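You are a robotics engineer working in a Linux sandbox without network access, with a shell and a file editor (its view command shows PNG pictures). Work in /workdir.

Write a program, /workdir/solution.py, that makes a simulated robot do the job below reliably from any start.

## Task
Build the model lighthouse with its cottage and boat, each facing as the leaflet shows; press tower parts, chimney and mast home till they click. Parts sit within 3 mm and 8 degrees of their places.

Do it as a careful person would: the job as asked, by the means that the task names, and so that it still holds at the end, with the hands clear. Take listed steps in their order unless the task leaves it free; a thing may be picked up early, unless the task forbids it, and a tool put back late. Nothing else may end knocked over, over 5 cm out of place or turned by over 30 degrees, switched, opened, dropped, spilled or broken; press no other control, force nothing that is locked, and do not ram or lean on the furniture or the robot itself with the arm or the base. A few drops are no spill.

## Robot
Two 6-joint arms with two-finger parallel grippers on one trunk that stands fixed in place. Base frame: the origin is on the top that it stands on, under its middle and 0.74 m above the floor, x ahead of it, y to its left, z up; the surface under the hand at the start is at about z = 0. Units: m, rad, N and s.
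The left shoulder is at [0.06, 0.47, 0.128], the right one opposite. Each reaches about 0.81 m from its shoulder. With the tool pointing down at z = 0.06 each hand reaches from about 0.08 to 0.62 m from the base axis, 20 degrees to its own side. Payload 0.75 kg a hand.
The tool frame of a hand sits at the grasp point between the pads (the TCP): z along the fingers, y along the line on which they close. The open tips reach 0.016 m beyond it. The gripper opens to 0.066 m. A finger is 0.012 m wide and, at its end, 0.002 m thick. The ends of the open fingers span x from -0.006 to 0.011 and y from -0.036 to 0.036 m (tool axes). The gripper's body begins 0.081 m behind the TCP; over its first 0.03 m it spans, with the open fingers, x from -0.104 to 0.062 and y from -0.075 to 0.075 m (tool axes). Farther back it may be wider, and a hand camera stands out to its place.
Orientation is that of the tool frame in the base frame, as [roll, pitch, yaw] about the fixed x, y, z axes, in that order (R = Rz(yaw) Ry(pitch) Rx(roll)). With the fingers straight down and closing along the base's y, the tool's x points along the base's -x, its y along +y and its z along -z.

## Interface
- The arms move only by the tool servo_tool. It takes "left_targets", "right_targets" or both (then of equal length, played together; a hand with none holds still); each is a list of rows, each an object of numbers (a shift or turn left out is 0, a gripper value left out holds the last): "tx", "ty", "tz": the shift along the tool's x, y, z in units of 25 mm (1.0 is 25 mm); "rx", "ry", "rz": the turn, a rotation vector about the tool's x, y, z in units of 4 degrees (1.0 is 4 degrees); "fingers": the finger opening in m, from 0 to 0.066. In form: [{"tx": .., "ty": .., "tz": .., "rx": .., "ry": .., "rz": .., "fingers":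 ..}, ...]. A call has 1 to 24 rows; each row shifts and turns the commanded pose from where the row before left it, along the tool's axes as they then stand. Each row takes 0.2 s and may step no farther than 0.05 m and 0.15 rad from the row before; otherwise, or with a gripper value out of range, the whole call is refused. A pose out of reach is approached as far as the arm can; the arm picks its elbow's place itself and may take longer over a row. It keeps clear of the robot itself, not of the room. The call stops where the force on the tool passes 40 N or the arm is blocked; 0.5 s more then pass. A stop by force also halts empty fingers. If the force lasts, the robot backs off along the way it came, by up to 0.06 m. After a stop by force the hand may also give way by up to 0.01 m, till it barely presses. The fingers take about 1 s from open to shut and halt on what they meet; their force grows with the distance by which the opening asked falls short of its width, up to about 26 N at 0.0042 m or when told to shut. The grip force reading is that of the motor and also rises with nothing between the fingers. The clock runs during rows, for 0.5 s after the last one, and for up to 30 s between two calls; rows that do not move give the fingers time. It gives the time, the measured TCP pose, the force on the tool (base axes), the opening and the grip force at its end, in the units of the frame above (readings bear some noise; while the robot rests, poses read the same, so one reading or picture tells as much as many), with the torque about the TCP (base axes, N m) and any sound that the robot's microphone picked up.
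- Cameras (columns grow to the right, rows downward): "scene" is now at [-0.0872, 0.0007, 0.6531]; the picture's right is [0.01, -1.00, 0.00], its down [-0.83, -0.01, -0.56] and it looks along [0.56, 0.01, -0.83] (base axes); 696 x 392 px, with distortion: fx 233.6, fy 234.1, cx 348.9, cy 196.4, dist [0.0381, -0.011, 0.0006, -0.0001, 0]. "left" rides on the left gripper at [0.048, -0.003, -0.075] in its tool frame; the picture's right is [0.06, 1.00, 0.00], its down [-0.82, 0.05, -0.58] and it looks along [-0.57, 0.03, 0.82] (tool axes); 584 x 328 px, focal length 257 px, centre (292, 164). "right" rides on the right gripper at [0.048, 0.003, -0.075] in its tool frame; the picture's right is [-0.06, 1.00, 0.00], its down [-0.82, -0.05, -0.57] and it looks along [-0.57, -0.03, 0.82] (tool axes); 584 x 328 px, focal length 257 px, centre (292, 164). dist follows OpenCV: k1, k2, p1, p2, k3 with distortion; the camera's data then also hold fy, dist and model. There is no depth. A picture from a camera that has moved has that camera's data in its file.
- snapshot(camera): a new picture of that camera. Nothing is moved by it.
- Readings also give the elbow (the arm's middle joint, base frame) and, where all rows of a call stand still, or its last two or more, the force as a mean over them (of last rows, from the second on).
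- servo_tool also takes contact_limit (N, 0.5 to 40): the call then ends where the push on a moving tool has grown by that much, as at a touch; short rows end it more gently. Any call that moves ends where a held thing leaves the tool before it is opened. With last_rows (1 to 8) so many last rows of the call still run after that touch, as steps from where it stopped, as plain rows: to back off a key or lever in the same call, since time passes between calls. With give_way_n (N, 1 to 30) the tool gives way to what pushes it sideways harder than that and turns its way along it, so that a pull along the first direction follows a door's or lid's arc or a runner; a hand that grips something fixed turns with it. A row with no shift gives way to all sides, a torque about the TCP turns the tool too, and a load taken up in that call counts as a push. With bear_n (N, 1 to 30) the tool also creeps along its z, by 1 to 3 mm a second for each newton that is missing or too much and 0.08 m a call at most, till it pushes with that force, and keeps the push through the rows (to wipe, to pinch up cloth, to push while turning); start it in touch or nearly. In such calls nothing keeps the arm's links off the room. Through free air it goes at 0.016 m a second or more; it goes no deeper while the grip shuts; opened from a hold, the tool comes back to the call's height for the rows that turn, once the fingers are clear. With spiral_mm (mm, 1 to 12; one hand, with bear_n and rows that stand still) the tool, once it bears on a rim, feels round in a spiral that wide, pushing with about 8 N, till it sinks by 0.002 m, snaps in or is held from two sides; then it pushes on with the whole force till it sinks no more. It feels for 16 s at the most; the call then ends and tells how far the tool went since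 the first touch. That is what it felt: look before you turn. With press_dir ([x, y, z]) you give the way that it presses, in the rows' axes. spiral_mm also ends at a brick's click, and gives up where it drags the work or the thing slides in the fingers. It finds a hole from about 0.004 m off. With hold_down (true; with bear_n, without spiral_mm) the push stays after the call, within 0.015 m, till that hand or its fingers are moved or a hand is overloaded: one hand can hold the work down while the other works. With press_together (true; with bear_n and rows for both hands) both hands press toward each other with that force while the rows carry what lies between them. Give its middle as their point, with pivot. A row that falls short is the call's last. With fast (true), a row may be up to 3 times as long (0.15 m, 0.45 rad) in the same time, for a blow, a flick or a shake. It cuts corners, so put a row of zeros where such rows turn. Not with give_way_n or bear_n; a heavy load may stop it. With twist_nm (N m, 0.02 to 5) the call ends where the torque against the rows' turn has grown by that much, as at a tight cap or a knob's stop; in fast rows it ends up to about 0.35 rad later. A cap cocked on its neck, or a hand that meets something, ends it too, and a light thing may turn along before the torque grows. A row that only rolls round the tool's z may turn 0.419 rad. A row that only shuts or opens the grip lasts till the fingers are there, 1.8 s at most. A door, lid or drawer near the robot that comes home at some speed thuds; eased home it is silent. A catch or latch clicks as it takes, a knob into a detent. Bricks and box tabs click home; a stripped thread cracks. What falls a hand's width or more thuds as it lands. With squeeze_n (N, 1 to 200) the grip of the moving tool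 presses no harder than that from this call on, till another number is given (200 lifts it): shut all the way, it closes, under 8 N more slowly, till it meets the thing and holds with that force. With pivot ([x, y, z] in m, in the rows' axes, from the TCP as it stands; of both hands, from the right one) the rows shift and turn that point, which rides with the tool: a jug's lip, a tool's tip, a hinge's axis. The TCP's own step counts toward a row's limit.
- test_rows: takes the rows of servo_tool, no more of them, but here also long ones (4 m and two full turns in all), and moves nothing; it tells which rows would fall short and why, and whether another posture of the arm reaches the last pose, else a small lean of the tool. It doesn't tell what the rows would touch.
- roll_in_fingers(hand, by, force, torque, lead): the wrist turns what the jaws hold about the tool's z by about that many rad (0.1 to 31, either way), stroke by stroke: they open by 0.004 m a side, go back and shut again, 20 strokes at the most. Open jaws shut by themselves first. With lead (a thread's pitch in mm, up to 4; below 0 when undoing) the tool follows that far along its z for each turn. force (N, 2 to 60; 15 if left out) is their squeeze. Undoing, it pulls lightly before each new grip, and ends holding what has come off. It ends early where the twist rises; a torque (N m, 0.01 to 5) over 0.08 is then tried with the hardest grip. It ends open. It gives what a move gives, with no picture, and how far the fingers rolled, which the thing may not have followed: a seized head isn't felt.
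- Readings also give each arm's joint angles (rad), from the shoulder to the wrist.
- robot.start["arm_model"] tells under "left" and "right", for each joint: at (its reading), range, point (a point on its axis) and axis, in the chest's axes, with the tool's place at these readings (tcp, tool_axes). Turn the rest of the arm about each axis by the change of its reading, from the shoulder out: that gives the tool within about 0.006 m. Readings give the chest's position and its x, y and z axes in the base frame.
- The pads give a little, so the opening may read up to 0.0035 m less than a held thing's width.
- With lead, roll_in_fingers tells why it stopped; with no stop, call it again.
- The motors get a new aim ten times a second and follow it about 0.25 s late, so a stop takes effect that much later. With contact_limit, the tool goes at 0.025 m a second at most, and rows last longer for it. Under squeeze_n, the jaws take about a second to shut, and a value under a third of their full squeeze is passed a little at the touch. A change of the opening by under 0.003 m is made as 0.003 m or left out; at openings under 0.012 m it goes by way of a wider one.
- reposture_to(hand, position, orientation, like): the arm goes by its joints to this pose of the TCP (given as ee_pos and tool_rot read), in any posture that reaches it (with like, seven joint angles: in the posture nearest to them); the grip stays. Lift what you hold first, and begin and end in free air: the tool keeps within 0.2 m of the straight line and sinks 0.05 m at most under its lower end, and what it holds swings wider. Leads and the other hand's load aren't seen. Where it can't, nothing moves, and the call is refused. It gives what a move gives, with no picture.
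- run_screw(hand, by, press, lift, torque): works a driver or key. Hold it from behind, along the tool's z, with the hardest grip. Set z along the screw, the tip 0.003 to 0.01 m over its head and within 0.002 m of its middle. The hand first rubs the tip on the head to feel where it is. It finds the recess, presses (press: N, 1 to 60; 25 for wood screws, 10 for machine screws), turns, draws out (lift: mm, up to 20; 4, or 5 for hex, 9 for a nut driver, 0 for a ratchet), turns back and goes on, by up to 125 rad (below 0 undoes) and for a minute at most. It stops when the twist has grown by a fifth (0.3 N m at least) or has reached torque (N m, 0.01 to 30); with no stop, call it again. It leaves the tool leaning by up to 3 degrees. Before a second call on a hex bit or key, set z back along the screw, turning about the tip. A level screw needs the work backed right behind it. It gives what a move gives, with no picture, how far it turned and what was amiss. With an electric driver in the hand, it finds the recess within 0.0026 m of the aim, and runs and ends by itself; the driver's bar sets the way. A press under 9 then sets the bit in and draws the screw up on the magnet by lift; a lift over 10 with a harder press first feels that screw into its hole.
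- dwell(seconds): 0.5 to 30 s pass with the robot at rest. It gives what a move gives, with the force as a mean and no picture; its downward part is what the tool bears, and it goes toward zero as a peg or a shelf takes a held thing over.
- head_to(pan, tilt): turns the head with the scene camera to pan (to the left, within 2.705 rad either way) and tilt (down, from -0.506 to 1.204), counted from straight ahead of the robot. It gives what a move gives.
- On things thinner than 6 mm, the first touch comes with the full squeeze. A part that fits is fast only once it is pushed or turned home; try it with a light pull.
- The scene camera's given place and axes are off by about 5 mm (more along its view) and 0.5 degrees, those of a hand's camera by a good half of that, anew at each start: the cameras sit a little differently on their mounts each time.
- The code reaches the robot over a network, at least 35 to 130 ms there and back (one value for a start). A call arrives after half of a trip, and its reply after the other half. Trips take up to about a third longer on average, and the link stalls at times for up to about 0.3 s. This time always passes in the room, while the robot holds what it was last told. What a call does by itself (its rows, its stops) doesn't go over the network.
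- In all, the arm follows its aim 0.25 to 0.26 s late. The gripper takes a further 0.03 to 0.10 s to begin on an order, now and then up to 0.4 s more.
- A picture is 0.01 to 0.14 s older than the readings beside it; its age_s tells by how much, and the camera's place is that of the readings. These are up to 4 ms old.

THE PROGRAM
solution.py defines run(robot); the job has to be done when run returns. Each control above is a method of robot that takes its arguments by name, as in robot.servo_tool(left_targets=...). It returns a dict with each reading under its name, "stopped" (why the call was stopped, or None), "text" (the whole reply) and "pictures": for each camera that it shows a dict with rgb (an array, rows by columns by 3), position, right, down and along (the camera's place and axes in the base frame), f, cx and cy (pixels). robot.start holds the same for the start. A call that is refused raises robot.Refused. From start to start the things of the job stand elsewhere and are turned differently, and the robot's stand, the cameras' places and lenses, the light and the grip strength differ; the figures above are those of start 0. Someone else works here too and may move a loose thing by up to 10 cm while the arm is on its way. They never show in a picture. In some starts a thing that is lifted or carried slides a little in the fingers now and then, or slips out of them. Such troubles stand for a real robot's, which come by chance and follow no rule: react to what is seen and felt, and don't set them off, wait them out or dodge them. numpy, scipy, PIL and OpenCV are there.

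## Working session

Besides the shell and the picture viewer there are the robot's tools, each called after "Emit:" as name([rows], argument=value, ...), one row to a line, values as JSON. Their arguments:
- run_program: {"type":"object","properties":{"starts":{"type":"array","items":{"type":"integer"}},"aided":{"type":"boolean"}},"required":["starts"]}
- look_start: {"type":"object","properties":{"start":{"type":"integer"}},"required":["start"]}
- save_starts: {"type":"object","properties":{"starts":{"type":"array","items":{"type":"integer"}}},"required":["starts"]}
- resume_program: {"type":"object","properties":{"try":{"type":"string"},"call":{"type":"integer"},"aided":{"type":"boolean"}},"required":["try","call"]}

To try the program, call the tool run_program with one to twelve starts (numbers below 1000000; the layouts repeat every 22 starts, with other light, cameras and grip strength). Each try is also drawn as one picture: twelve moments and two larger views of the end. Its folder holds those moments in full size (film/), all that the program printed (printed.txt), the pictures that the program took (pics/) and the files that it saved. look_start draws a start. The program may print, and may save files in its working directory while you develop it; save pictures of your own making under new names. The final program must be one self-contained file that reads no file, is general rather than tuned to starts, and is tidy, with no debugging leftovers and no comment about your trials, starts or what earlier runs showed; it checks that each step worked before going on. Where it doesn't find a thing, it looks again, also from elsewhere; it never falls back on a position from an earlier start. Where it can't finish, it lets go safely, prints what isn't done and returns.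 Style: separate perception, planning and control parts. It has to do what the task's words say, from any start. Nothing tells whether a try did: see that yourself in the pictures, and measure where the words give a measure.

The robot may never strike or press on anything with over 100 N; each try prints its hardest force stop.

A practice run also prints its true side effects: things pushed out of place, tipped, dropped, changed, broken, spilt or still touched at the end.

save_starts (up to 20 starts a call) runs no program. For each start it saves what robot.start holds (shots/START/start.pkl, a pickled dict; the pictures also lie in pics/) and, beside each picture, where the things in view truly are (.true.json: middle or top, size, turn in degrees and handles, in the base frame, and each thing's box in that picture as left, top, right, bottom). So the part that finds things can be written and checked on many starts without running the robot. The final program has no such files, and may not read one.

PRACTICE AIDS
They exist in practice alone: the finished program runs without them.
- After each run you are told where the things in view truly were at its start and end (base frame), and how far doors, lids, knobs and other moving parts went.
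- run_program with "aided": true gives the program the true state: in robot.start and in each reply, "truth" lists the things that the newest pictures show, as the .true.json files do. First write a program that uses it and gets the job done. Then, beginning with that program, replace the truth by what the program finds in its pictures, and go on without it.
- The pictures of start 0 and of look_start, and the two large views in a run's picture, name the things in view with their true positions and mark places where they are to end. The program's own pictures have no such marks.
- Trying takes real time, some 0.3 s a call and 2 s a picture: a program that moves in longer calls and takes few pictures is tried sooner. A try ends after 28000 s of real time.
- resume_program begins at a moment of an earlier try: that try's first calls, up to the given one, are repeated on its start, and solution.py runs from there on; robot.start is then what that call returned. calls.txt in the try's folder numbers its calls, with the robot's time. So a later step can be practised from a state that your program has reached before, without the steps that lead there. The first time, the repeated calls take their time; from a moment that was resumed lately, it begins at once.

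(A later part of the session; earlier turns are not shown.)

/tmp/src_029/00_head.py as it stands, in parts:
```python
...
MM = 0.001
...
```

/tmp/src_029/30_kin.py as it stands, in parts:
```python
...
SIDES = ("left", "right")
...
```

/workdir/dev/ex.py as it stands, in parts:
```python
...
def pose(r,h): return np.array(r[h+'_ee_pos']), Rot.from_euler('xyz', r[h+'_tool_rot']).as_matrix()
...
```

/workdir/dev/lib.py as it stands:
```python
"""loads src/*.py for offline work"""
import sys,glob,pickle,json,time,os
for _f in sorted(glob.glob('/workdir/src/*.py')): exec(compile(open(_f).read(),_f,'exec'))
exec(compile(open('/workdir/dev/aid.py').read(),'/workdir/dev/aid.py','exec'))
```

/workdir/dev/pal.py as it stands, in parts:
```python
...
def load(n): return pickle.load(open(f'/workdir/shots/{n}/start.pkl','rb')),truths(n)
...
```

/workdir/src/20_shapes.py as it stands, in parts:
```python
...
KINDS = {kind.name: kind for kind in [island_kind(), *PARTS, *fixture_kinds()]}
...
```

```bash
cd /workdir && cat dev/t45.py; echo ------; cat dev/x9.py; echo -----; cat dev/x5.py; echo ------; cat dev/x_trace.py; ls runs/031_start3 | grep ck; python3 dev/sm.py 031_start3 -q
```

```text
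"""zoom on the fingertips with the model's corners. usage: t45.py run ck n..."""
exec(open('/workdir/dev/lib.py').read())
class Upk(pickle.Unpickler):
    def persistent_load(s,p):
        a,b=p.split(':'); return KINDS[b] if a=='kind' else None if a=='robot' else globals()[b]
run_=sys.argv[1]; job=Upk(open(f'/workdir/runs/{run_}/ck{int(sys.argv[2]):04d}.pkl','rb')).load(); w=job.world
start,log=pickle.load(open(f'/workdir/runs/{run_}/log.pkl','rb')); log=[x for x in log if x[2] is not None]
base=int(os.environ.get('BASE',0)); ims=[]
for side in SIDES: print(side,'mount',six(difference(w.cameras[side].pose,w.mounts[side])),'sd',six(np.sqrt(np.diag(w.belief.covariance)[w.cameras[side].slots])))
for n in map(int,sys.argv[3:]):
    r=log[n-1-base][2]; side=list(r['pictures'])[0]; op=[x[2] for x in log[:n-base] if side+'_opening' in x[2]][-1][side+'_opening']
    v=View(r['pictures'][side]); v.pose=w.cameras[side].pose; s=7
    im=cv2.resize((255*(r['pictures'][side]['rgb'][...,::-1]/255)**.6).astype('u1'),None,fx=s,fy=s,interpolation=cv2.INTER_CUBIC)
    for sg in(1,-1):
        P=np.array([(8.5,0,16),(-3.5,0,16),(8.5,2,16),(11,0,16)])*MM*(1,sg,1)+(0,sg*op/2,0)
        for p,c in zip((v.pixels(P)+.5)*s-.5,[(0,255,0),(255,0,0),(0,255,255),(0,0,255)]): cv2.circle(im,(int(p[0]),int(p[1])),3,c,-1)
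    m=(v.pixels(np.array([[.0025,0,.016]]))[0]*s).astype(int); ims.append(label(np.ascontiguousarray(im[m[1]-130:m[1]+170,m[0]-700:m[0]+700][::-1,::-1]),'%d op %.1f'%(n,op/MM)))
sheet(ims,1)
------
RESUME=('029_start3',336); CAP=800; CAP_S=1800
def FIX(job):
    job.pressed=set(); job.world.pops=0
exec(open('/workdir/dev/x_trace.py').read())
-----
CAP=1900; CAP_S=6000
exec(open('/workdir/dev/x_trace.py').read())
------
# tracing wrapper round the real program: log.txt (details), short prints, overlay pictures v###.jpg, checkpoints ck####.pkl
exec(open('/workdir/dev/aid.py').read())
import sys,pickle,time,traceback,os,io
LOG=open('log.txt','w',buffering=1)
def log(*a): print(*a,file=LOG)
CAP=globals().get('CAP',1700); CAP_S=globals().get('CAP_S',4000); T0=time.time(); RESUME=globals().get('RESUME'); HOOK=globals().get('HOOK'); FIX=globals().get('FIX')
class Spy:
    def __init__(s,robot):
        s.robot,s.start,s.Refused,s.truth,s.n,s.log=robot,robot.start,robot.Refused,{},0,[]; s.see(robot.start)
    def see(s,r):
        for t in r.get('truth') or []:
            if t['name'] in TRUE: s.truth[TRUE[t['name']]]=dict(t,n=s.n)
    def __getattr__(s,name):
        def call(**kw):
            if s.n>CAP or time.time()-T0>CAP_S: raise SystemError('dev cap')
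            try: r=getattr(s.robot,name)(**kw)
            except s.Refused as e: log('REFUSED',s.n,name,e); s.log.append((name,kw,None)); raise
            s.n+=1; s.see(r); s.log.append((name,kw,{k:v for k,v in r.items() if k!='text'} if KEEP else None))
            if r.get('stopped') or r.get('heard'): log('  !!',s.n,(r.get('stopped') or '')[:150],r.get('heard',''))
            return r
        return call
KEEP=True; SPY=None
class Pk(pickle.Pickler):
    def persistent_id(s,o):
        if isinstance(o,Kind): return 'kind:'+o.name
        if isinstance(o,Spy): return 'robot:'
        if isinstance(o,type) and globals().get(o.__name__) is o and o.__name__ not in('Counter','Rotation'): return 'class:'+o.__name__
class Upk(pickle.Unpickler):
    def persistent_load(s,p):
        a,b=p.split(':'); return KINDS[b] if a=='kind' else SPY if a=='robot' else globals()[b]
JOB=[]
def checkpoint(job):
    JOB[:]=[job]
    with open('ck%04d.pkl'%SPY.n,'wb') as f: Pk(f).dump(job)
def short(n): return n if ' ' not in n else ''.join(x[0] for x in n.split())
def wrap_method(cls,name,before=None,after=None):
    f=getattr(cls,name)
    def g(self,*a,**k):
        if before: before(self,*a,**k)
        r=f(self,*a,**k)
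        if after: after(self,r,*a,**k)
        return r
    setattr(cls,name,g)
def true_rel(w,name):
    """error of the estimate, judged from the island"""
    T=SPY.truth
    if name not in T or T[name]['n']!=SPY.n or 'island' not in T: return ''
    k=KINDS[name]; P=inverse(w.things['island'].placed())@w.things[name].placed(); Q=inverse(true_pose(T['island']))
    e=apply(P,k.mesh.middle)-apply(Q,T[name]['centre'])
    if isinstance(w.things[name].parent,Tool) and k.on!='island' and k.on in T and T[k.on]['n']==SPY.n and w.things[k.on].home:
        e=e-(apply(inverse(w.things['island'].placed()),w.things[k.on].middle())-apply(Q,T[k.on]['centre']))
    return ' err[%s]'%' '.join('%.1f'%v for v in true_pose(T['island'])[:3,:3]@e/MM)+(' yaw %.0f'%np.degrees(wrap(heading(P)-heading(Q)-T[name]['yaw']*DEG)))*(not k.round)+' tilt %d/%.0f'%(T[name]['tilt'],np.degrees(np.arccos(np.clip(P[2,2],-1,1))))
FOCUS=[None]
def after_look(s,shot,arm,things,shifted=()):
    w=s.world; f=FOCUS[0]
    log('  look',SPY.n,arm.side[0],' '.join('%s %.2f%s'%(short(k)[:5],v,'!'*(w.things[k] in shot.absent)) for k,v in shot.qualities.items()),true_rel(w,f.name) if f is not None and not f.lost else '')
    B=w.bodies(); cv2.imwrite('v%04d.jpg'%SPY.n,label(draw(shot.view,B,[i for i,t in enumerate(w.present()) if t.name in shot.qualities],s=1.5),'%d %s'%(SPY.n,f.name if f else '')),[1,88])
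wrap_method(Scout,'look',after=after_look)
def state(arm,tag):
    r=arm.reply; s=arm.side; f=FOCUS[0]; w=arm.world; x=''
    if f is not None and f.parent is arm.tool and w.knows(f.kind.on):
        m=w.misfit(f); d=m[:3]/MM
        if norm(d)<60: x=' rel[%.1f %.1f %.1f] tilt %.1f'%(*d,norm(m[3:5])/DEG)
    h=JOB[0].handler if JOB else None
    if isinstance(h,Presser) and norm(h.miss())<.03: x=' rel[%.1f %.1f %.1f]'%tuple(h.miss()/MM)
    log('   ',SPY.n,tag,'e[%.1f %.1f %.1f]'%tuple(arm.error()/MM),'lag',' '.join('%d'%v for v in (arm.commanded()-arm.tool.joints)*1e3),'F %.0f %.0f %.0f'%tuple(r[s+'_contact_force']),'op %.1f'%(r[s+'_opening']/MM),x)
wrap_method(Arm,'creep',after=lambda a,r,*x,**k:state(a,'creep' if k.get('upright',True) else 'lower'))
wrap_method(Arm,'command_to',after=lambda a,r,*x:state(a,'cmd') if sys._getframe(2).f_code.co_name not in('creep','send') else 0)
wrap_method(Arm,'grip',after=lambda a,r,*x:state(a,'grip'))
wrap_method(Arm,'travel',after=lambda a,r,*x:state(a,'travel'))
def begin(tag):
    def f(h,*a):
        FOCUS[0]=h.thing; m=h.move; T=(m.source if tag=='pick' else m.target)@m.hold.tool
        log('==',SPY.n,tag,h.thing.name,m.side,'top' if isinstance(h,Presser) else 'exact' if m.hold.exact else 'pinch','w%.0f'%(m.hold.width/MM),'lean %.0f'%np.degrees(np.arctan2(-T[2,0],-T[2,2])),'at',T[:3,3].round(3),'q',h.arm.tool.joints_for(T).round(2))
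    return f
for nm in('grasp','fit','set_down'): wrap_method(Handler,nm,before=begin('pick' if nm=='grasp' else nm))
wrap_method(Handler,'back_off',before=lambda h:log('==',SPY.n,'back off'))
wrap_method(Handler,'press',after=lambda h,r,*a:log('  pressed',h.miss()/MM))
wrap_method(World,'sits',after=lambda w,r,t,*a:0 if a else log('  sits',t.name,r,six(w.misfit(t))))
wrap_method(Scout,'accept',before=lambda s,t:log('  accept',six(s.world.misfit(t)),'owed',s.world.undone(t)))
def ins(s,t): FOCUS[0]=t; log('==',SPY.n,'inspect',t.name)
wrap_method(Scout,'inspect',before=ins,after=lambda s,r,t:log('  examined',t.examined,six(s.world.misfit(t))))
wrap_method(Stroke,'push',after=lambda s,r,f,b:state(s.arm,('press%d' if sys._getframe(2).f_code.co_name=='press' else 'lower%d')%f))
wrap_method(Stroke,'lift',after=lambda s,r,f:state(s.arm,'lift'))
def ex(s,t,*a): FOCUS[0]=t; log('==',SPY.n,'examine',t.name,t.middle().round(3))
wrap_method(Scout,'examine',before=ex,after=lambda s,r,t,*a:log('  examined',t.examined,true_rel(s.world,t.name) if t.examined else ''))
def se(s,*a):
    m=[k.name for k in PARTS if not s.world.knows(k.name)]
    if m: log('==',SPY.n,'search',m)
wrap_method(Scout,'search',before=se)
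wrap_method(Scout,'survey_table',before=lambda s:log('==',SPY.n,'survey_table'))
wrap_method(Job,'step',before=lambda j,k:checkpoint(j))
wrap_method(Job,'press_again',before=lambda j,t:log('==',SPY.n,'press again',t.name))
wrap_method(Scout,'review',before=lambda s:log('==',SPY.n,'review'))
_identify=identify
def identify(*a):
    r=_identify(*a); log('  identified',' '.join('%s %.2f'%(short(t.name),v) for t,v in r.items())); return r
_recognise=recognise
def recognise(w,v,t,p):
    r=_recognise(w,v,t,p); log('  recognised %.2f'%r,not t.lost); return r
_facings=facings
def facings(*a):
    P,sc=_facings(*a); far=np.abs(wrap((np.arange(len(sc))-sc.argmax())*2*np.pi/len(sc)))>.22; log('  facings best',sc.argmax(),'margin %.0f'%-sc[far].max()); return P,sc
_init=Trouble.__init__
def init(self,*a): _init(self,*a); log('TROUBLE',SPY.n,str(self)[:200])
Trouble.__init__=init
if RESUME:
    def _resume(job,robot):
        job.__dict__.update(Upk(open('/workdir/runs/%s/ck%04d.pkl'%RESUME,'rb')).load().__dict__); SPY.n=RESUME[1]; job.prepare=lambda:job.__dict__.pop('prepare'); FIX and FIX(job)
    Job.__init__=_resume
if HOOK: HOOK()
_run=run
def run(robot):
    global SPY
    SPY=Spy(robot); t=time.time()
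    try: _run(SPY)
    except Exception: log(traceback.format_exc()); print(traceback.format_exc()[-300:])
    finally:
        print('calls',SPY.n,'real %.0f'%(time.time()-t))
        if KEEP: pickle.dump((SPY.start,SPY.log),open('log.pkl','wb'))
ck0336.pkl
ck0383.pkl
ck0423.pkl
ck0470.pkl
ck0506.pkl
ck0593.pkl
ck0644.pkl
ck0653.pkl
ck0705.pkl
ck0748.pkl
# 031_start3
  799 wwr R-65   EXC SystemError: dev cap EXC SystemError: dev cap
```

```bash
cd /workdir && cat src/50_belief.py src/60_room.py; cat dev/t33.py
```

```text
# ======================================================================================
# Perception: the joint estimate of arms, cameras and things
# ======================================================================================

class Belief:
    """A Kalman filter over small corrections to everything that is only roughly known."""

    def __init__(self):
        self.covariance = np.zeros((0, 0))
        self.owners = []

    def enrol(self, owner, covariance):
        """Gives an owner its slots in the state."""
        start = len(self.covariance)
        self.covariance = np.pad(self.covariance, (0, len(covariance)))
        self.owners.append(owner)
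        owner.slots = slice(start, start + len(covariance))
        self.reset(owner.slots, covariance)

    def reset(self, slots, covariance):
        self.covariance[slots] = self.covariance[:, slots] = 0
        self.covariance[slots, slots] = covariance

    def locate(self, node):
        """The pose of a node in the base frame, and how it depends on the state."""
        pose, own = node.local()
        matrix = np.zeros((6, len(self.covariance)))
        matrix[:, node.slots] = own
        if node.parent is None:
            return pose, matrix
        above, inherited = self.locate(node.parent)
        axes = above[:3, :3]
        return above @ pose, lever(axes @ pose[:3, 3]) @ inherited + np.kron(np.eye(2), axes) @ matrix

    def relative(self, node, other):
        """The pose of a node, and how its place relative to another depends on the state."""
        pose, matrix = self.locate(node)
        if other is not None:
            base, base_matrix = self.locate(other)
            matrix = matrix - lever(pose[:3, 3] - base[:3, 3]) @ base_matrix
        return pose, matrix

    def doubt(self, node, other=None):
        matrix = self.relative(node, other)[1]
        return matrix @ self.covariance @ matrix.T

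    def absorb(self, matrix, prior, step, information):
        """Takes in a fit that moved a relative pose with this prior by step."""
        gain = np.linalg.solve(prior, matrix @ self.covariance).T
        shrink = prior - np.linalg.inv(np.linalg.inv(prior) + information)
        self.covariance = self.covariance - gain @ shrink @ gain.T
        self.covariance = (self.covariance + self.covariance.T) / 2
        change = gain @ step
        for owner in self.owners:
            owner.correct(change[owner.slots])

    def measure(self, node, other, pose, information):
        """Takes in that a node has this pose, judged from the other node, in the ways that the information covers."""
        now, matrix = self.relative(node, other)
        prior = matrix @ self.covariance @ matrix.T + spread(0.02 * MM, 0.01 * DEG)
        step = np.linalg.solve(np.linalg.inv(prior) + information, information @ difference(pose, now))
        self.absorb(matrix, prior, step, information)

    def attach(self, node, parent, noise):
        """Hangs a node on another parent where it stands, adding noise given in the base frame."""
        pose, matrix = self.relative(node, parent)
        above = np.eye(4) if parent is None else self.locate(parent)[0]
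        back = np.kron(np.eye(2), above[:3, :3].T)
        change = np.eye(len(self.covariance))
        change[node.slots] = back @ matrix
        self.covariance = change @ self.covariance @ change.T
        self.covariance[node.slots, node.slots] += back @ noise @ back.T
        node.parent, node.pose = parent, inverse(above) @ pose


class Node:
    """A rigid frame with a pose in its parent's frame, or in the base frame."""

    def __init__(self, belief, pose, covariance, parent=None):
        self.pose, self.parent = pose, parent
        belief.enrol(self, covariance)

    def local(self):
        return self.pose, np.eye(6)

    def correct(self, change):
        self.pose = nudge(self.pose, change)

    def placed(self):
        return self.local()[0] if self.parent is None else self.parent.placed() @ self.pose


class Thing(Node):
    def __init__(self, belief, name, kind, pose, covariance):
        super().__init__(belief, pose, covariance)
        self.name, self.kind = name, kind
        self.lost = False        # it isn't where it was
        self.examined = False    # how it lies and faces has been seen from close by
        self.suspect = False     # it was left at its place, but not as it should be
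        self.home = False        # it has been seen to sit in its place

    def known(self):
        return not self.lost and (not isinstance(self.parent, Thing) or self.parent.known())

    def middle(self):
        return apply(self.placed(), self.kind.mesh.middle)

    def upright(self):
        return self.placed()[2, 2] > 0.97


class Tool(Node):
    """Where an arm's tool truly is: its readings corrected by joint offsets, a shifted and tilted base,
    and a small local error that fades as the arm moves on."""

    PRIOR = np.diag(np.r_[np.array([1.5, 1.2, 1.5, 4.5, 3, 3]) * DEG, [7 * MM] * 3, [0.5 * DEG] * 2] ** 2)
    LOCAL = spread(0.6 * MM, 0.15 * DEG)

    def __init__(self, belief, side, joints):
        self.belief, self.side, self.joints, self.parent = belief, side, joints, None
        self.errors = np.zeros(17)
        belief.enrol(self, np.pad(self.PRIOR, (0, 6)) + np.pad(self.LOCAL, (11, 0)))

    def correct(self, change):
        self.errors = self.errors + change

    def base(self):
        return nudge(frame(SHOULDER[self.side]), np.r_[self.errors[6:11], 0]) @ frame(-SHOULDER[self.side])

    def links_at(self, joints):
        base = self.base()
        upper, fore, tool = (base @ link for link in links(self.side, joints + self.errors[:6]))
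        return upper, fore, frame(tool[..., :3, 3] + self.errors[11:14], cv2.Rodrigues(self.errors[14:])[0] @ tool[..., :3, :3])

    def at(self, joints):
        return self.links_at(joints)[2]

    def joints_for(self, pose):
        """The joint readings at which the tool truly has this pose."""
        pose = frame(pose[..., :3, 3] - self.errors[11:14], cv2.Rodrigues(-self.errors[14:])[0] @ pose[..., :3, :3])
        return backward(self.side, inverse(self.base()) @ pose) - self.errors[:6]

    def local(self):
        pose = self.at(self.joints)
        return pose, np.c_[jacobian(self.side, self.joints + self.errors[:6]),
                           lever(pose[:3, 3] - SHOULDER[self.side])[:, :5], np.eye(6)]

    def note(self, joints):
        """Takes a new reading."""
        kept = np.exp(-norm((joints - self.joints) * (1, 1, 1, 0.4, 0.6, 0.3)) / 0.4)
        slots, covariance = slice(self.slots.stop - 6, self.slots.stop), self.belief.covariance
        self.joints = joints
        self.errors[11:] *= kept
        covariance[slots] *= kept
        covariance[:, slots] *= kept
        covariance[slots, slots] += (1 - kept ** 2) * self.LOCAL
# ======================================================================================
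# Planning: what is in the way
# ======================================================================================

FAR = 0.04    # wider gaps aren't told apart
LEEWAY = np.array([0.1, 0.07, 0.1, 0.2, 0.08, 0.2])    # plans keep so far from the limits of the joints

# Balls that fill the links of an arm: x, y, z and radius
UPPER_BALLS = np.array([(0, 0, z, 28) for z in (100, 140, 180, 220, 255)] + [(0, 0, 290, 48), (60, 0, 300, 56)]) * MM
FORE_BALLS = np.array([(0, 0, 55, 45), (0, 0, 105, 34), (0, 0, 150, 34), (0, 0, 200, 38), (0, 0, 250, 38), (0, 0, 300, 42)]) * MM
HAND_BALLS = np.array([(0, 0, -165, 40), (0, 0, -130, 40), (-82, 0, -115, 32), (-50, 0, -122, 30)] + [
    (x, y * side, z, radius) for x, y, z, radius in ((46, 9, -90, 20), (0, 22, -105, 32), (0, 57, -98, 26))
    for side in (1, -1)]) * MM
FINGER_BALLS = np.array([(2.5 + x * side, y, z, radius) for side in (1, -1) for x, y, z, radius in (
    (5, 1, 15, 1), (5, 2, 9, 2.5), (5.5, 3.5, 0, 4), (6, 5.5, -12, 6), (7, 8, -27, 9), (8, 11, -45, 12), (8, 14, -65, 16))]) * MM


def hand_balls(opening):
    finger = FINGER_BALLS + (0, opening / 2, 0, 0)
    return np.vstack([HAND_BALLS, finger, finger * (1, -1, 1, 1)])


@lru_cache
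def piece_balls(kind):
    points = kind.mesh.scatter(50)[0]
    return np.c_[points, np.full(len(points), 0.15 * kind.mesh.radius)]


def carried(pose, balls):
    centres = apply(pose, balls[:, :3])
    return np.concatenate([centres, np.broadcast_to(balls[:, 3:], centres.shape[:-1] + (1,))], -1)


def arm_balls(tool, joints, hand):
    """The balls of an arm at these joint readings; hand are those that ride with the tool."""
    return np.concatenate([carried(link, balls) for link, balls in zip(tool.links_at(joints), (UPPER_BALLS, FORE_BALLS, hand))], -2)


def arm_solids(tool):
    upper, fore, hand = tool.links_at(tool.joints)
    return [block(70, 90, 0, 335, pose=upper), block(84, 100, -45, 340, radius=40, pose=fore),
            block(170, 150, -170, -70, (-20, 0), 40, hand), block(40, 100, -70, 18, pose=hand)]


class Room:
    """Everything that one arm has to keep clear of."""

    def __init__(self, world, without=(), arm=None):
        self.ground, self.groups = world.ground, []
        for thing in world.present():
            if thing not in without:
                self.add([(thing.placed() @ pose, half, radius) for pose, half, radius in thing.kind.solids])
        for shoulder in SHOULDER.values():
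            self.add([drum(110, 0, 90, shoulder[:2] / MM)])
        self.add([block(400, 500, 0, 900, (-180, 0))])
        if arm is not None:
            self.add(arm_solids(world.tools[arm]))

    def add(self, solids):
        middles = np.array([pose[:3, 3] for pose, _, _ in solids])
        extents = np.array([np.abs(pose[:3, :3]) @ half for pose, half, _ in solids])
        self.groups.append(((middles - extents).min(0), (middles + extents).max(0),
                            [(inverse(pose), half, radius) for pose, half, radius in solids]))

    def gaps(self, balls):
        """How far each ball is from the nearest obstacle."""
        points, radii = balls[..., :3].reshape(-1, 3), balls[..., 3].ravel()
        distances = np.minimum(self.ground.distance(points), FAR + radii)
        lows, highs = points.T - distances, points.T + distances
        for low, high, solids in self.groups:
            near = np.flatnonzero(((highs > low[:, None]) & (lows < high[:, None])).all(0))
            for to_solid, half, radius in solids if len(near) else ():
                outside = np.abs(apply(to_solid, points[near])) - half
                beside = norm(np.maximum(outside[:, :2] + radius, 0)) - radius
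                distances[near] = np.minimum(distances[near], np.hypot(np.maximum(beside, 0), np.maximum(outside[:, 2], 0)))
        return (distances - radii).reshape(balls.shape[:-1])


def riding_balls(world, side):
    """The balls of a hand as it is now, and of what it holds."""
    held = [carried(thing.pose, piece_balls(thing.kind)) for thing in world.held(side)]
    return np.vstack([hand_balls(world.openings[side]), *held])


def shortfall(value, wanted, span):
    return (np.maximum(wanted - value, 0) / span) ** 2


def strain(joints):
    """How awkward a posture is; infinite where it is too near the limits."""
    cost = (shortfall(joints[..., 2], 0.95, 0.3) + shortfall(joints[..., 4], 0.65, 0.25) + shortfall(-joints[..., 4], -1.7, 0.3)
            + 0.15 * joints[..., 3] ** 2 + 0.05 * joints[..., 5] ** 2)
    return np.where(((joints > LOWEST + LEEWAY) & (joints < HIGHEST - LEEWAY)).all(-1), cost, np.inf)


# ======================================================================================
# Planning: paths
# ======================================================================================

TRAVEL = np.array([0.5, 0.5, 0.4, 0.2, 0.2, 0.1])    # about so far the hand moves with each radian of a joint


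def between(start, end, step=0.012):
    return np.linspace(start, end, int(np.abs(end - start) @ TRAVEL / step) + 2)


def plan_path(world, side, goal, margin=0.02):
    """Joint angles to go through to reach the goal. The margin is kept except close to both ends."""
    tool, room, hand = world.tools[side], Room(world, world.held(side), OTHER[side]), riding_balls(world, side)
    ends = arm_balls(tool, np.array([tool.joints, goal]), hand)
    end_gaps = room.gaps(ends)

    def free(path):
        balls = arm_balls(tool, path, hand)
        needed = (end_gaps[:, None] + 0.25 * norm(balls[..., :3] - ends[:, None, :, :3])).min(0)
        return (room.gaps(balls) > np.minimum(needed, margin) - 2 * MM).all(1)

    if free(between(tool.joints, goal)).all():
        return [goal]
    random = np.random.default_rng(0)
    for scatter in (0.5, 1, 2):
        nodes = tool.joints + np.clip(random.uniform(-0.3, 1.3, (150, 1)), 0, 1) * (goal - tool.joints)
        nodes += scatter * random.random((150, 1)) * random.normal((0, -0.6, 0.2, 0, 0, 0), (0.25, 0.4, 0.5, 0.3, 0.4, 0.2), (150, 6))
        nodes = np.vstack([tool.joints, goal, nodes[within_range(nodes) & free(nodes)][:70]])
        lengths, checked = norm((nodes[:, None] - nodes) * TRAVEL) + 0.03, set()
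        for _ in range(400):
            total, next_node = dijkstra(lengths, indices=1, return_predecessors=True)
            if np.isinf(total[0]):
                break
            route = [0]
            while route[-1] != 1:
                route.append(next_node[route[-1]])
            for a, b in zip(route, route[1:]):
                if (a, b) not in checked and not free(between(nodes[a], nodes[b])).all():
                    lengths[a, b] = lengths[b, a] = np.inf
                    break
                checked.add((a, b))
            else:
                return list(nodes[route[1:]])
    if margin > 0.008:
        return plan_path(world, side, goal, margin / 2)
    raise Trouble(f"there is no free path for the {side} arm")


# ======================================================================================
# Planning: viewpoints
# ======================================================================================

CLEAR_RAY = np.array([-0.42, 0, 0.907])    # in the tool frame: along it the hand's camera looks out between open fingertips


def plan_view(world, sides, target, distance, merit, margin=0.025):
    """The arm and the joint angles for a look at a target; merit rates lines of sight. None if there is no way."""
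    azimuths, leans = np.meshgrid(np.arange(0, 360, 15) * DEG, np.arange(-40, 56, 7.5) * DEG)
    rotations = np.tile(leaning(azimuths.ravel(), leans.ravel()), (3, 1, 1))
    scales = np.repeat([1, 1.25, 1.6], azimuths.size)
    sights = rotations @ CLEAR_RAY
    eyes = target - sights * (distance * scales)[:, None]
    best = (np.inf, None)
    for side in sides:
        tool, room = world.tools[side], Room(world, world.held(side), OTHER[side] if world.held(OTHER[side]) else None)
        joints = tool.joints_for(frame(eyes - rotations @ world.mounts[side][:3, 3], rotations))
        cost = 0.3 * strain(joints) + 2 * (scales - 1) - merit(sights) + 0.5 * norm((joints - tool.joints) * TRAVEL)
        fit = np.flatnonzero(np.isfinite(cost))
        if len(fit):
            clear = room.gaps(arm_balls(tool, joints[fit], riding_balls(world, side))).min(1) > margin
            line = np.linspace(eyes[fit], target - sights[fit] * 0.06, 16, axis=1)
            hidden = room.gaps(np.pad(line, ((0, 0), (0, 0), (0, 1)), constant_values=0.008)).min(1) < 0
            cost = np.where(clear, cost[fit] + 3 * hidden, np.inf)
            if cost.min() < best[0]:
                best = (cost.min(), (side, joints[fit[cost.argmin()]]))
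    return best[1]
exec(open('/workdir/dev/lib.py').read())
import re
run,a,b=sys.argv[1],int(sys.argv[2]),int(sys.argv[3])
start,L=pickle.load(open(f'/workdir/runs/{run}/log.pkl','rb')); L=[l for l in L if l[2] is not None]
tag={}; n0=None
for l in open(f'/workdir/runs/{run}/log.txt'):
    t=l.split()
    if n0 is None and t[0]=='==': n0=int(t[1]); n0=0 if n0<5 else n0
    if len(t)>1 and t[0].isdigit(): tag[int(t[0])]=t[1].ljust(7)+(' '+l[l.find('rel')+3:].split(']')[0]+']' if 'rel' in l else '')+' L '+' '.join(t[t.index('lag')+2:t.index('lag')+6:1])
Z=dict(zip([p.name for p in PARTS],np.array([30,68,102,136,170,204,218.5,218,249.6])))
last=None;xy=None
for i,(n,kw,r) in list(enumerate(L,n0))[:b-n0]:
    T={TRUE.get(t['name']):t for t in r.get('truth') or []}
    if 'foot' in T: xy=np.array(T['foot']['centre'][:2])
    elif xy is None and 'gallery' in T: xy=np.array(T['gallery']['centre'][:2])
    if i+1<a or xy is None: continue
    s=' '.join('%s%s%s'%(''.join(x[0] for x in k.name.split()),'+%.0f'%dz if dz>.6 else '','/%d'%T[k.name]['tilt'] if T[k.name]['tilt'] else '')+('@%.0f'%T[k.name]['yaw'] if len(sys.argv)>4 else '') for k in PARTS[:9] if k.name in T and norm(T[k.name]['centre'][:2]-xy)<.02 and abs(dz:=T[k.name]['foot_top_z'][0]/MM-Z[k.name])<14)
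    print(i+1,tag.get(i+1,n[:4]),'|',s,r.get('heard') or '')
```

```bash
cd /workdir && BASE=336 python3 dev/t45.py 031_start3 705 397 719 728 2>&1 | tail -5; grep -n "^==" runs/031_start3/log.txt | cut -c1-150
```

```text
left mount [0.1 1.0 -0.4 | 0.1 -0.3 -0.0] sd [1.0 1.0 1.2 | 0.2 0.1 0.2]
right mount [6.3 0.5 -9.7 | -0.0 0.2 0.0] sd [0.2 0.2 0.4 | 0.0 0.1 0.2]
1:== 336 pick narrow white ring right exact w36 lean 30 at [ 0.641 -0.399  0.028] q [ 0.08  0.63  1.42  0.24  0.62 -0.4 ]
25:== 361 fit narrow white ring right exact w36 lean 30 at [ 0.5   -0.08   0.193] q [ 0.72  0.48  1.11  0.03  1.06 -0.06]
46:== 383 inspect narrow white ring
53:== 390 press again narrow white ring
54:== 390 pick narrow white ring right top w0 lean 35 at [ 0.497 -0.082  0.234] q [ 0.71  0.4   1.13  0.04  1.02 -0.07]
88:== 423 inspect narrow white ring
91:== 423 pick gallery right exact w54 lean 30 at [ 0.439 -0.398  0.028] q [-0.03  0.21  2.15  0.79  0.71 -1.66]
118:== 451 fit gallery right exact w54 lean 29 at [ 0.498 -0.083  0.229] q [ 0.72  0.49  0.97  0.04  1.2  -0.05]
136:== 470 inspect gallery
142:== 476 press again gallery
143:== 476 pick gallery right top w13 lean 39 at [ 0.497 -0.083  0.246] q [ 0.7   0.36  1.17  0.08  0.96 -0.09]
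175:== 506 inspect gallery
185:== 515 press again wide red ring
186:== 515 pick wide red ring right exact w50 lean -65 at [ 0.498 -0.084  0.087] q [0.55 0.51 1.75 1.85 0.6  0.98]
227:== 557 press again wide white ring
228:== 557 pick wide white ring right exact w46 lean -65 at [ 0.498 -0.083  0.122] q [0.55 0.44 1.73 1.69 0.57 1.16]
266:== 593 pick beacon right exact w15 lean 35 at [ 0.638 -0.324  0.036] q [ 0.15  0.65  1.38  0.52  0.67 -0.87]
293:== 622 fit beacon right exact w15 lean 35 at [ 0.494 -0.085  0.248] q [ 0.71  0.4   1.08  0.06  1.08 -0.1 ]
314:== 644 inspect beacon
324:== 653 pick glass right exact w31 lean 35 at [ 0.443 -0.316  0.034] q [ 0.14  0.25  2.08  0.9   0.73 -1.74]
348:== 679 fit glass right exact w31 lean 35 at [ 0.5   -0.08   0.248] q [ 0.71  0.43  1.02  0.07  1.11 -0.09]
373:== 705 inspect glass
380:== 712 press again glass
381:== 712 pick glass right top w26 lean 40 at [ 0.496 -0.083  0.276] q [ 0.7   0.35  1.1   0.08  1.02 -0.1 ]
419:== 748 inspect glass
429:== 757 press again wide red ring
430:== 757 pick wide red ring right exact w50 lean -65 at [ 0.498 -0.084  0.087] q [0.54 0.51 1.75 1.82 0.61 1.  ]
471:== 799 press again wide white ring
472:== 799 pick wide white ring right exact w46 lean -65 at [ 0.498 -0.083  0.121] q [0.55 0.44 1.73 1.69 0.57 1.16]
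```

View /workdir/pics/a.png

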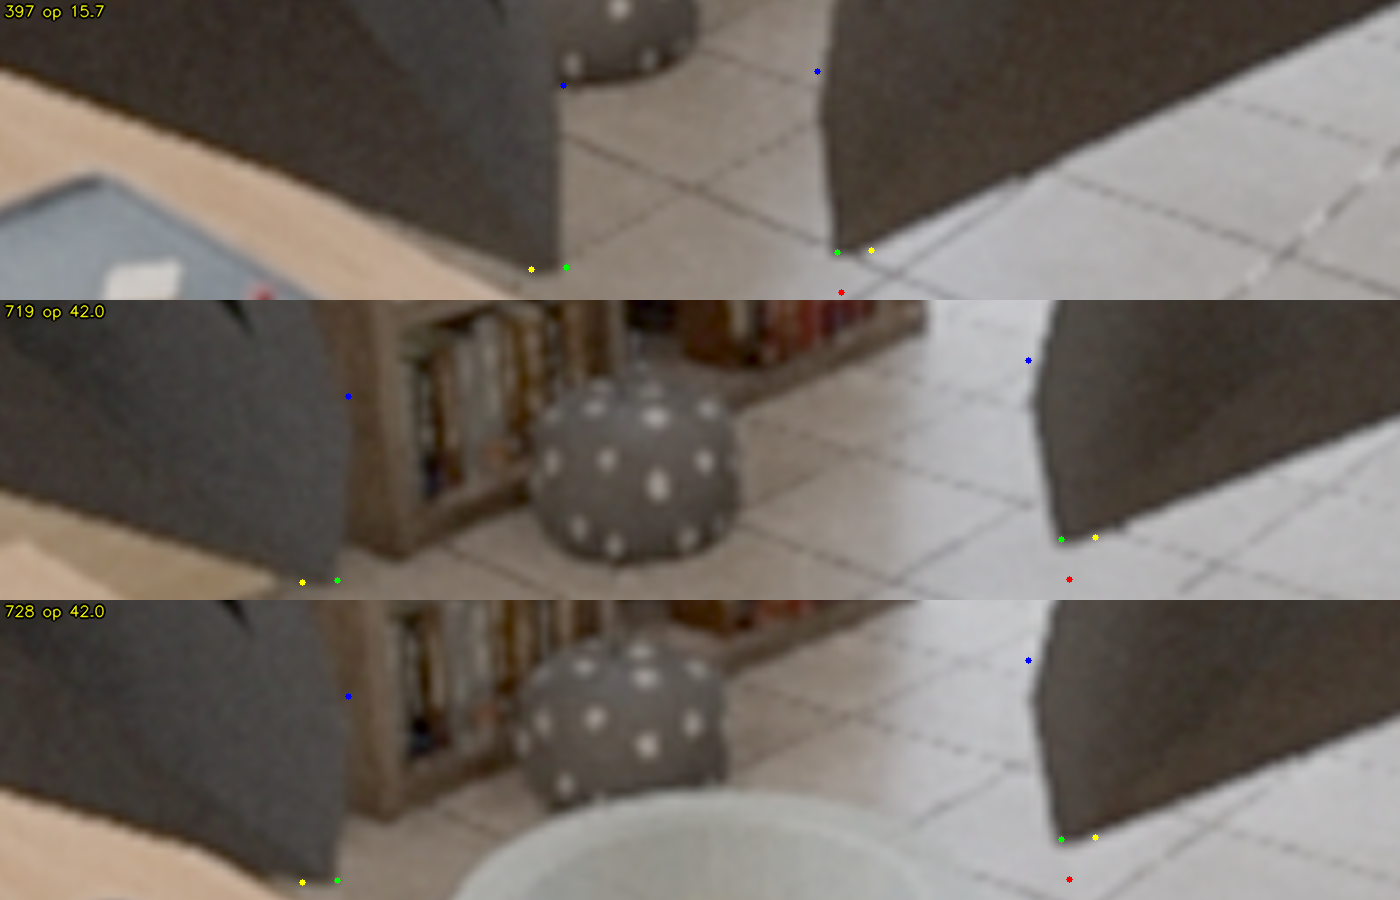

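```bash
cd /workdir && sed -n 53,90p runs/031_start3/log.txt | cut -c1-140; sed -n 380,428p runs/031_start3/log.txt | cut -c1-140
```

```text
== 390 press again narrow white ring
== 390 pick narrow white ring right top w0 lean 35 at [ 0.497 -0.082  0.234] q [ 0.71  0.4   1.13  0.04  1.02 -0.07]
    391 grip e[-0.8 -0.7 -0.3] lag 1 -8 -11 -6 1 1 F -2 -2 -0 op 15.7 
    393 travel e[-0.3 0.9 -1.5] lag -2 -31 -3 1 -4 -2 F 14 13 9 op 15.7 
  look 394 r nwr 0.81  err[-0.6 -1.5 -0.3] tilt 0/1
    395 creep e[-0.4 -1.0 1.8] lag 0 -3 -5 2 -3 0 F 1 2 5 op 15.7 
    396 creep e[0.4 -0.9 1.5] lag 1 -4 -1 -1 -6 2 F 1 1 5 op 15.7 
  look 397 r nwr 0.68  err[-0.6 -1.5 -0.3] tilt 0/1
    398 creep e[0.3 -1.6 -0.7] lag 2 0 -14 0 3 2 F 2 1 5 op 15.7 
    399 creep e[1.0 -1.2 -0.1] lag 4 2 -18 0 8 2 F 1 0 5 op 15.7  rel[-0.7 -2.9 29.8]
    400 creep e[0.2 -0.1 -1.5] lag 4 -1 -15 -2 4 4 F -5 -5 -1 op 15.7  rel[0.2 -0.1 20.1]
  look 401 r nwr 0.62  err[-0.6 -1.5 -0.3] tilt 0/0
    402 creep e[0.6 0.3 2.6] lag 3 -26 0 0 -5 0 F 8 6 4 op 15.7  rel[0.6 0.3 19.9]
    403 creep e[0.3 -0.1 -2.6] lag 3 -31 -1 0 -7 0 F 12 11 4 op 15.7  rel[0.3 -0.2 10.5]
    404 creep e[0.4 0.2 -1.8] lag 3 -35 3 2 -12 -2 F 13 10 4 op 15.7  rel[0.3 0.2 7.0]
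    405 creep e[-0.8 0.8 -0.7] lag 3 -30 -6 -4 -1 5 F 14 11 4 op 15.7  rel[-0.7 0.9 3.9]
  look 406 r nwr 0.62  err[-0.6 -1.5 -0.3] tilt 0/0
    407 grip e[0.1 -0.3 2.4] lag 5 -25 -7 -5 0 6 F 10 8 3 op 0.0  rel[0.4 -0.5 7.1]
    408 lower0 e[-0.1 0.3 -2.1] lag 4 -1 -14 -1 10 4 F 2 1 6 op 0.0  rel[0.3 -0.2 5.0]
    409 lower0 e[0.0 0.0 0.0] lag 5 -1 -14 -1 12 4 F 2 2 7 op 0.0  rel[0.3 -0.2 5.0]
    410 lower3 e[-0.3 -0.2 -0.1] lag 5 1 -11 -2 8 3 F 4 3 8 op 0.0  rel[-0.1 -0.4 4.9]
    411 press3 e[0.1 0.0 -0.1] lag 0 3 -3 1 7 -1 F -5 -5 4 op 0.0  rel[0.1 -0.4 4.8]
    412 press6 e[0.0 0.0 0.0] lag 0 7 0 0 9 -1 F 1 3 11 op 0.0  rel[0.1 -0.4 4.8]
    413 press9 e[0.1 -0.0 -0.1] lag 0 11 3 0 12 -1 F 1 2 11 op 0.0  rel[0.2 -0.4 4.7]
    414 press12 e[0.1 0.1 -0.2] lag 0 17 4 0 18 -1 F -1 0 13 op 0.0  rel[0.3 -0.3 4.5]
    415 press15 e[-0.4 -0.4 -0.0] lag 0 21 10 -2 15 1 F 2 1 17 op 0.0  rel[-0.1 -0.7 4.5]
  !! 416  snap
    416 press18 e[-0.4 -0.3 -0.8] lag 0 26 12 -3 16 0 F -4 -4 14 op 0.0  rel[-0.6 -1.1 3.6]
  pressed [-0.573 -1.052  3.644]
    417 lift e[-0.8 -0.6 6.9] lag 0 -30 -13 3 4 0 F 7 5 -0 op 0.0  rel[-1.2 -1.6 10.6]
    418 grip e[-0.8 -0.7 7.0] lag 0 -31 -10 3 0 0 F -2 -1 -2 op 10.1  rel[-2.0 -2.2 10.7]
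    419 creep e[-0.9 -0.5 -1.2] lag 0 -7 -15 3 0 0 F -11 -9 -6 op 10.1  rel[-2.3 -2.1 8.4]
    420 creep e[-0.5 -0.2 -0.9] lag 0 -7 -17 1 0 1 F -11 -10 -6 op 10.1  rel[-1.8 -1.8 14.8]
    421 creep e[-0.0 0.5 0.5] lag 0 -10 -8 0 -6 4 F -8 -7 -4 op 10.1  rel[-1.3 -1.1 22.2]
    422 creep e[-0.6 0.1 -0.3] lag -1 -8 -13 0 -3 0 F -11 -10 -7 op 10.1  rel[-1.9 -1.5 27.3]
== 423 inspect narrow white ring
  examined True [0.0 -0.0 0.0 | 0.0 0.0 -0.0]
  accept [0.0 -0.0 0.0 | 0.0 0.0 -0.0] owed 0
== 712 press again glass
== 712 pick glass right top w26 lean 40 at [ 0.496 -0.083  0.276] q [ 0.7   0.35  1.1   0.08  1.02 -0.1 ]
    713 grip e[-0.8 -1.0 -0.1] lag 2 -8 -9 -8 -1 5 F -2 -3 0 op 42.0 
    715 travel e[0.3 0.2 2.1] lag 0 -30 -8 2 -5 0 F 11 8 4 op 42.0 
  look 716 r   err[-1.0 -0.8 -0.2] tilt 0/1
    717 creep e[0.4 -0.5 3.5] lag 0 -27 -7 2 -1 1 F 14 13 10 op 42.0 
    718 creep e[-0.0 -1.0 2.7] lag 1 -7 0 -1 -10 2 F -3 -3 1 op 42.0 
  look 719 r glass 0.77  err[-1.0 -0.8 -0.2] tilt 0/1
    720 creep e[1.2 -0.6 3.6] lag 4 -9 6 -2 -9 2 F 2 1 4 op 42.0 
    721 creep e[0.0 -0.1 -2.2] lag 4 -5 -9 -5 1 2 F -5 -5 -3 op 42.0  rel[-1.9 -2.0 27.5]
    722 creep e[0.6 0.1 1.7] lag 5 -8 1 -8 -5 2 F 2 1 4 op 42.0  rel[0.6 0.2 23.3]
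  look 723 r glass 0.61  err[-1.0 -0.8 -0.1] tilt 0/1
    724 creep e[0.3 0.4 -1.9] lag 1 -28 3 3 -8 -1 F 10 9 7 op 42.0  rel[0.3 0.3 15.5]
    725 creep e[1.1 0.6 -3.7] lag 0 -33 2 6 -5 -1 F 13 11 6 op 42.0  rel[1.1 0.5 9.4]
    726 creep e[0.1 0.5 -3.4] lag 0 -33 -2 9 -2 -6 F 13 11 7 op 42.0  rel[0.1 0.4 5.5]
    727 creep e[-0.5 0.5 0.0] lag -1 -34 2 9 -8 -7 F 13 12 7 op 42.0  rel[-0.5 0.5 4.6]
  look 728 r galle 0.75 glass 0.61  err[-1.0 -0.9 -0.1] tilt 0/0
    729 grip e[-1.0 1.3 0.0] lag 1 -33 0 -4 -5 2 F 14 12 6 op 24.9  rel[-0.7 1.5 4.7]
    730 lower0 e[0.2 -0.0 -1.6] lag -2 0 -7 1 6 -1 F -6 -5 1 op 24.9  rel[-0.5 1.4 3.1]
    731 lower0 e[0.1 -0.3 -0.0] lag -1 -3 -5 -1 4 0 F 0 2 6 op 24.9  rel[-0.4 1.1 3.1]
    732 lower3 e[0.2 0.1 0.0] lag -2 3 -6 -2 10 1 F -5 -5 2 op 24.9  rel[-0.2 1.3 3.1]
    733 press3 e[0.5 0.3 0.1] lag 0 0 4 0 0 -3 F 4 3 11 op 24.9  rel[0.3 1.5 3.2]
    734 press6 e[0.1 0.3 -0.3] lag -1 8 5 3 8 -4 F 1 0 11 op 24.9  rel[0.4 1.8 2.9]
    735 press9 e[-0.5 -0.4 -0.1] lag -1 12 9 0 9 -2 F -4 -4 9 op 24.9  rel[-0.1 1.4 2.8]
    736 press12 e[-0.4 -0.2 -0.2] lag -2 17 12 2 10 -5 F -4 -5 9 op 24.9  rel[-0.5 1.2 2.6]
  !! 737  pop
    737 press15 e[2.1 -2.9 -5.0] lag 3 18 9 2 13 9 F 5 3 18 op 24.9  rel[1.6 -1.9 -2.4]
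  !! 738  snap
    738 press15 e[-0.4 -0.1 -0.1] lag 7 21 10 2 14 15 F -4 -4 13 op 25.2  rel[1.2 -2.0 -2.5]
    739 press15 e[-0.1 0.0 0.0] lag 10 21 9 3 11 15 F -5 -5 13 op 25.2  rel[1.1 -2.0 -2.5]
    740 press15 e[-0.2 0.4 0.1] lag 12 21 10 5 6 14 F -5 -6 12 op 25.2  rel[0.9 -1.6 -2.4]
    741 press18 e[-0.8 2.3 -1.7] lag 10 24 11 8 11 9 F 1 -1 16 op 25.2  rel[0.1 0.7 -4.1]
  pressed [ 0.058  0.739 -4.112]
    742 lift e[-6.6 4.9 4.8] lag 1 -33 -15 0 -4 0 F 2 1 -5 op 24.9  rel[-6.6 5.8 0.6]
    743 grip e[-6.7 5.0 5.2] lag 1 -34 -11 0 -8 1 F -2 -1 -2 op 35.0  rel[-7.2 5.6 1.1]
    744 creep e[-3.4 4.1 0.9] lag -1 -3 -21 -2 5 3 F -11 -9 -6 op 35.0  rel[-3.9 4.7 7.1]
    745 creep e[-0.7 1.7 0.4] lag -1 -5 -17 0 4 1 F -11 -10 -7 op 35.0  rel[-1.1 2.2 16.8]
    746 creep e[-0.6 -0.0 1.1] lag 0 -3 -18 -2 3 5 F -11 -10 -8 op 35.0  rel[-1.1 0.5 27.7]
    747 creep e[0.5 -0.2 -0.1] lag 0 -12 -2 -2 -11 0 F -12 -10 -9 op 35.0 
== 748 inspect glass
    749 grip e[-0.5 -2.1 -2.2] lag 0 -30 -2 -1 -2 1 F 6 5 6 op 66.1 
    751 travel e[-0.9 -1.7 0.3] lag -2 -24 -7 11 -5 -6 F 2 2 -1 op 66.1 
  look 752 r islan 0.88 galle 0.64 nwr 0.85 beaco 0.11! nrr 0.92 wwr 0.76 
    754 travel e[-5.3 -1.9 2.8] lag 0 -15 -5 -5 -1 5 F 3 -1 0 op 66.1 
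    756 travel e[-1.4 -0.5 1.5] lag 3 -5 -12 0 -8 2 F -6 9 -2 op 66.1 
  look 757 l galle 0.68 glass 0.59 nwr 0.93 nrr 0.93  err[-0.9 -1.0 -0.1] tilt 0/1
  examined True [-0.3 -0.1 1.6 | 0.7 0.0 0.0]
  sits glass True [-0.3 -0.1 1.6 | 0.7 0.0 0.0]
  accept [-0.3 -0.1 1.6 | 0.7 0.0 0.0] owed 1
```

```bash
cd /workdir && cat > dev/t46.py <<'E'
exec(open('/workdir/dev/lib.py').read())
import glob
class Upk(pickle.Unpickler):
    def persistent_load(s,p):
        a,b=p.split(':'); return KINDS[b] if a=='kind' else None if a=='robot' else globals()[b]
for run_ in sorted(glob.glob('/workdir/runs/%s*'%sys.argv[1])):
    cks=sorted(glob.glob(run_+'/ck*.pkl'))
    for ck in [cks[0],cks[len(cks)//4],cks[len(cks)//2],cks[-1]] if cks else []:
        w=Upk(open(ck,'rb')).load().world
        print(ck[14:],*['%s given %s est %s'%(side[0],(w.mounts[side][:3,3]/MM).round(1),(w.cameras[side].pose[:3,3]/MM).round(1)) for side in SIDES])
E
python3 dev/t46.py 029; python3 - <<'E'
import pickle,glob
start,L=pickle.load(open('/workdir/runs/031_start3/log.pkl','rb'))
for n,kw,r in L[70:72]:
    print([ (t['name'],t['foot_top_z'],t.get('size')) for t in r['truth']])
E
```

```text
029_start1/ck0038.pkl l given [ 47.5  -2.  -74.7] est [ 47.4  -3.3 -74.7] r given [ 47.6   2.3 -75.7] est [ 49.    4.  -76.3]
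029_start1/ck0344.pkl l given [ 47.5  -2.  -74.7] est [ 47.4  -3.3 -74.8] r given [ 47.6   2.3 -75.7] est [ 49.9   5.2 -74.7]
029_start1/ck0638.pkl l given [ 47.5  -2.  -74.7] est [ 47.   -3.1 -74.1] r given [ 47.6   2.3 -75.7] est [ 49.8   5.1 -75.3]
029_start1/ck1290.pkl l given [ 47.5  -2.  -74.7] est [ 47.8  -4.2 -74.2] r given [ 47.6   2.3 -75.7] est [ 50.7   5.2 -74.5]
029_start2/ck0038.pkl l given [ 47.7  -1.8 -74.8] est [ 48.4  -1.8 -75. ] r given [ 47.8   2.  -75.7] est [ 48.2   1.3 -76. ]
029_start2/ck0230.pkl l given [ 47.7  -1.8 -74.8] est [ 48.4  -1.9 -75. ] r given [ 47.8   2.  -75.7] est [ 48.9   0.4 -75.9]
029_start2/ck0452.pkl l given [ 47.7  -1.8 -74.8] est [ 48.3  -1.9 -75. ] r given [ 47.8   2.  -75.7] est [ 48.9   0.4 -76.1]
029_start2/ck0928.pkl l given [ 47.7  -1.8 -74.8] est [ 48.7  -2.2 -74.9] r given [ 47.8   2.  -75.7] est [ 49.1   0.3 -76.7]
029_start3/ck0044.pkl l given [ 47.3  -2.  -75. ] est [ 46.7  -1.  -74.9] r given [ 44.9   1.8 -71.5] est [ 50.5   2.4 -74.2]
029_start3/ck0199.pkl l given [ 47.3  -2.  -75. ] est [ 46.7  -1.1 -74.9] r given [ 44.9   1.8 -71.5] est [ 52.8   2.3 -75.7]
029_start3/ck0522.pkl l given [ 47.3  -2.  -75. ] est [ 46.7  -1.1 -74.9] r given [ 44.9   1.8 -71.5] est [ 51.8   2.3 -79.6]
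029_start3/ck1059.pkl l given [ 47.3  -2.  -75. ] est [ 46.7  -1.1 -74.9] r given [ 44.9   1.8 -71.5] est [ 51.5   2.3 -81.1]
029_start5/ck0048.pkl l given [ 47.5  -2.  -74.9] est [ 47.6  -2.  -74.9] r given [ 47.9   2.2 -74.9] est [ 46.5   2.4 -75.2]
029_start5/ck0397.pkl l given [ 47.5  -2.  -74.9] est [ 47.6  -2.  -74.9] r given [ 47.9   2.2 -74.9] est [ 45.8   2.3 -75. ]
029_start5/ck0921.pkl l given [ 47.5  -2.  -74.9] est [ 47.6  -2.  -74.9] r given [ 47.9   2.2 -74.9] est [ 45.4   2.4 -77.2]
029_start5/ck1476.pkl l given [ 47.5  -2.  -74.9] est [ 47.6  -0.7 -73.8] r given [ 47.9   2.2 -74.9] est [ 45.4   2.4 -77.2]
[('model island', [0.0, 0.04], [0.24, 0.15, 0.04]), ('model beacon', [0.007, 0.033], [0.015, 0.015, 0.026]), ('model cottage', [0.0, 0.035], [0.052, 0.034, 0.035]), ('cottage roof', [0.004, 0.042], [0.056, 0.04, 0.038]), ('model fishing boat', [0.004, 0.031], [0.072, 0.028, 0.027]), ('wheelhouse', [0.004, 0.024], [0.02, 0.02, 0.02]), ('tower foot', [0.03, 0.078], [0.057, 0.057, 0.048]), ('wide red tower ring', [0.068, 0.112], [0.053, 0.053, 0.044]), ('wide white tower ring', [0.102, 0.146], [0.048, 0.048, 0.044]), ('narrow red tower ring', [0.136, 0.18], [0.043, 0.043, 0.044]), ('narrow white tower ring', [0.172, 0.216], [0.038, 0.038, 0.044]), ('tower gallery', [0.004, 0.026], [0.054, 0.054, 0.022]), ('lantern glass', [0.004, 0.042], [0.031, 0.031, 0.038]), ('lantern dome', [0.004, 0.044], [0.038, 0.038, 0.04]), ('model chimney', [0.004, 0.017], [0.013, 0.013, 0.016]), ('model mast', [0.004, 0.068], [0.012, 0.012, 0.064])]
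[('model island', [0.0, 0.04], [0.24, 0.15, 0.04]), ('model beacon', [0.007, 0.033], [0.015, 0.015, 0.026]), ('model cottage', [0.0, 0.035], [0.052, 0.034, 0.035]), ('cottage roof', [0.004, 0.042], [0.056, 0.04, 0.038]), ('model fishing boat', [0.004, 0.031], [0.072, 0.028, 0.027]), ('wheelhouse', [0.004, 0.024], [0.02, 0.02, 0.02]), ('tower foot', [0.03, 0.078], [0.057, 0.057, 0.048]), ('wide red tower ring', [0.068, 0.112], [0.053, 0.053, 0.044]), ('wide white tower ring', [0.102, 0.146], [0.048, 0.048, 0.044]), ('narrow red tower ring', [0.136, 0.181], [0.043, 0.043, 0.044]), ('narrow white tower ring', [0.172, 0.216], [0.038, 0.038, 0.044]), ('tower gallery', [0.004, 0.026], [0.054, 0.054, 0.022]), ('lantern glass', [0.004, 0.042], [0.031, 0.031, 0.038]), ('lantern dome', [0.004, 0.044], [0.038, 0.038, 0.04]), ('model chimney', [0.004, 0.017], [0.013, 0.013, 0.016]), ('model mast', [0.004, 0.068], [0.012, 0.012, 0.064])]
```

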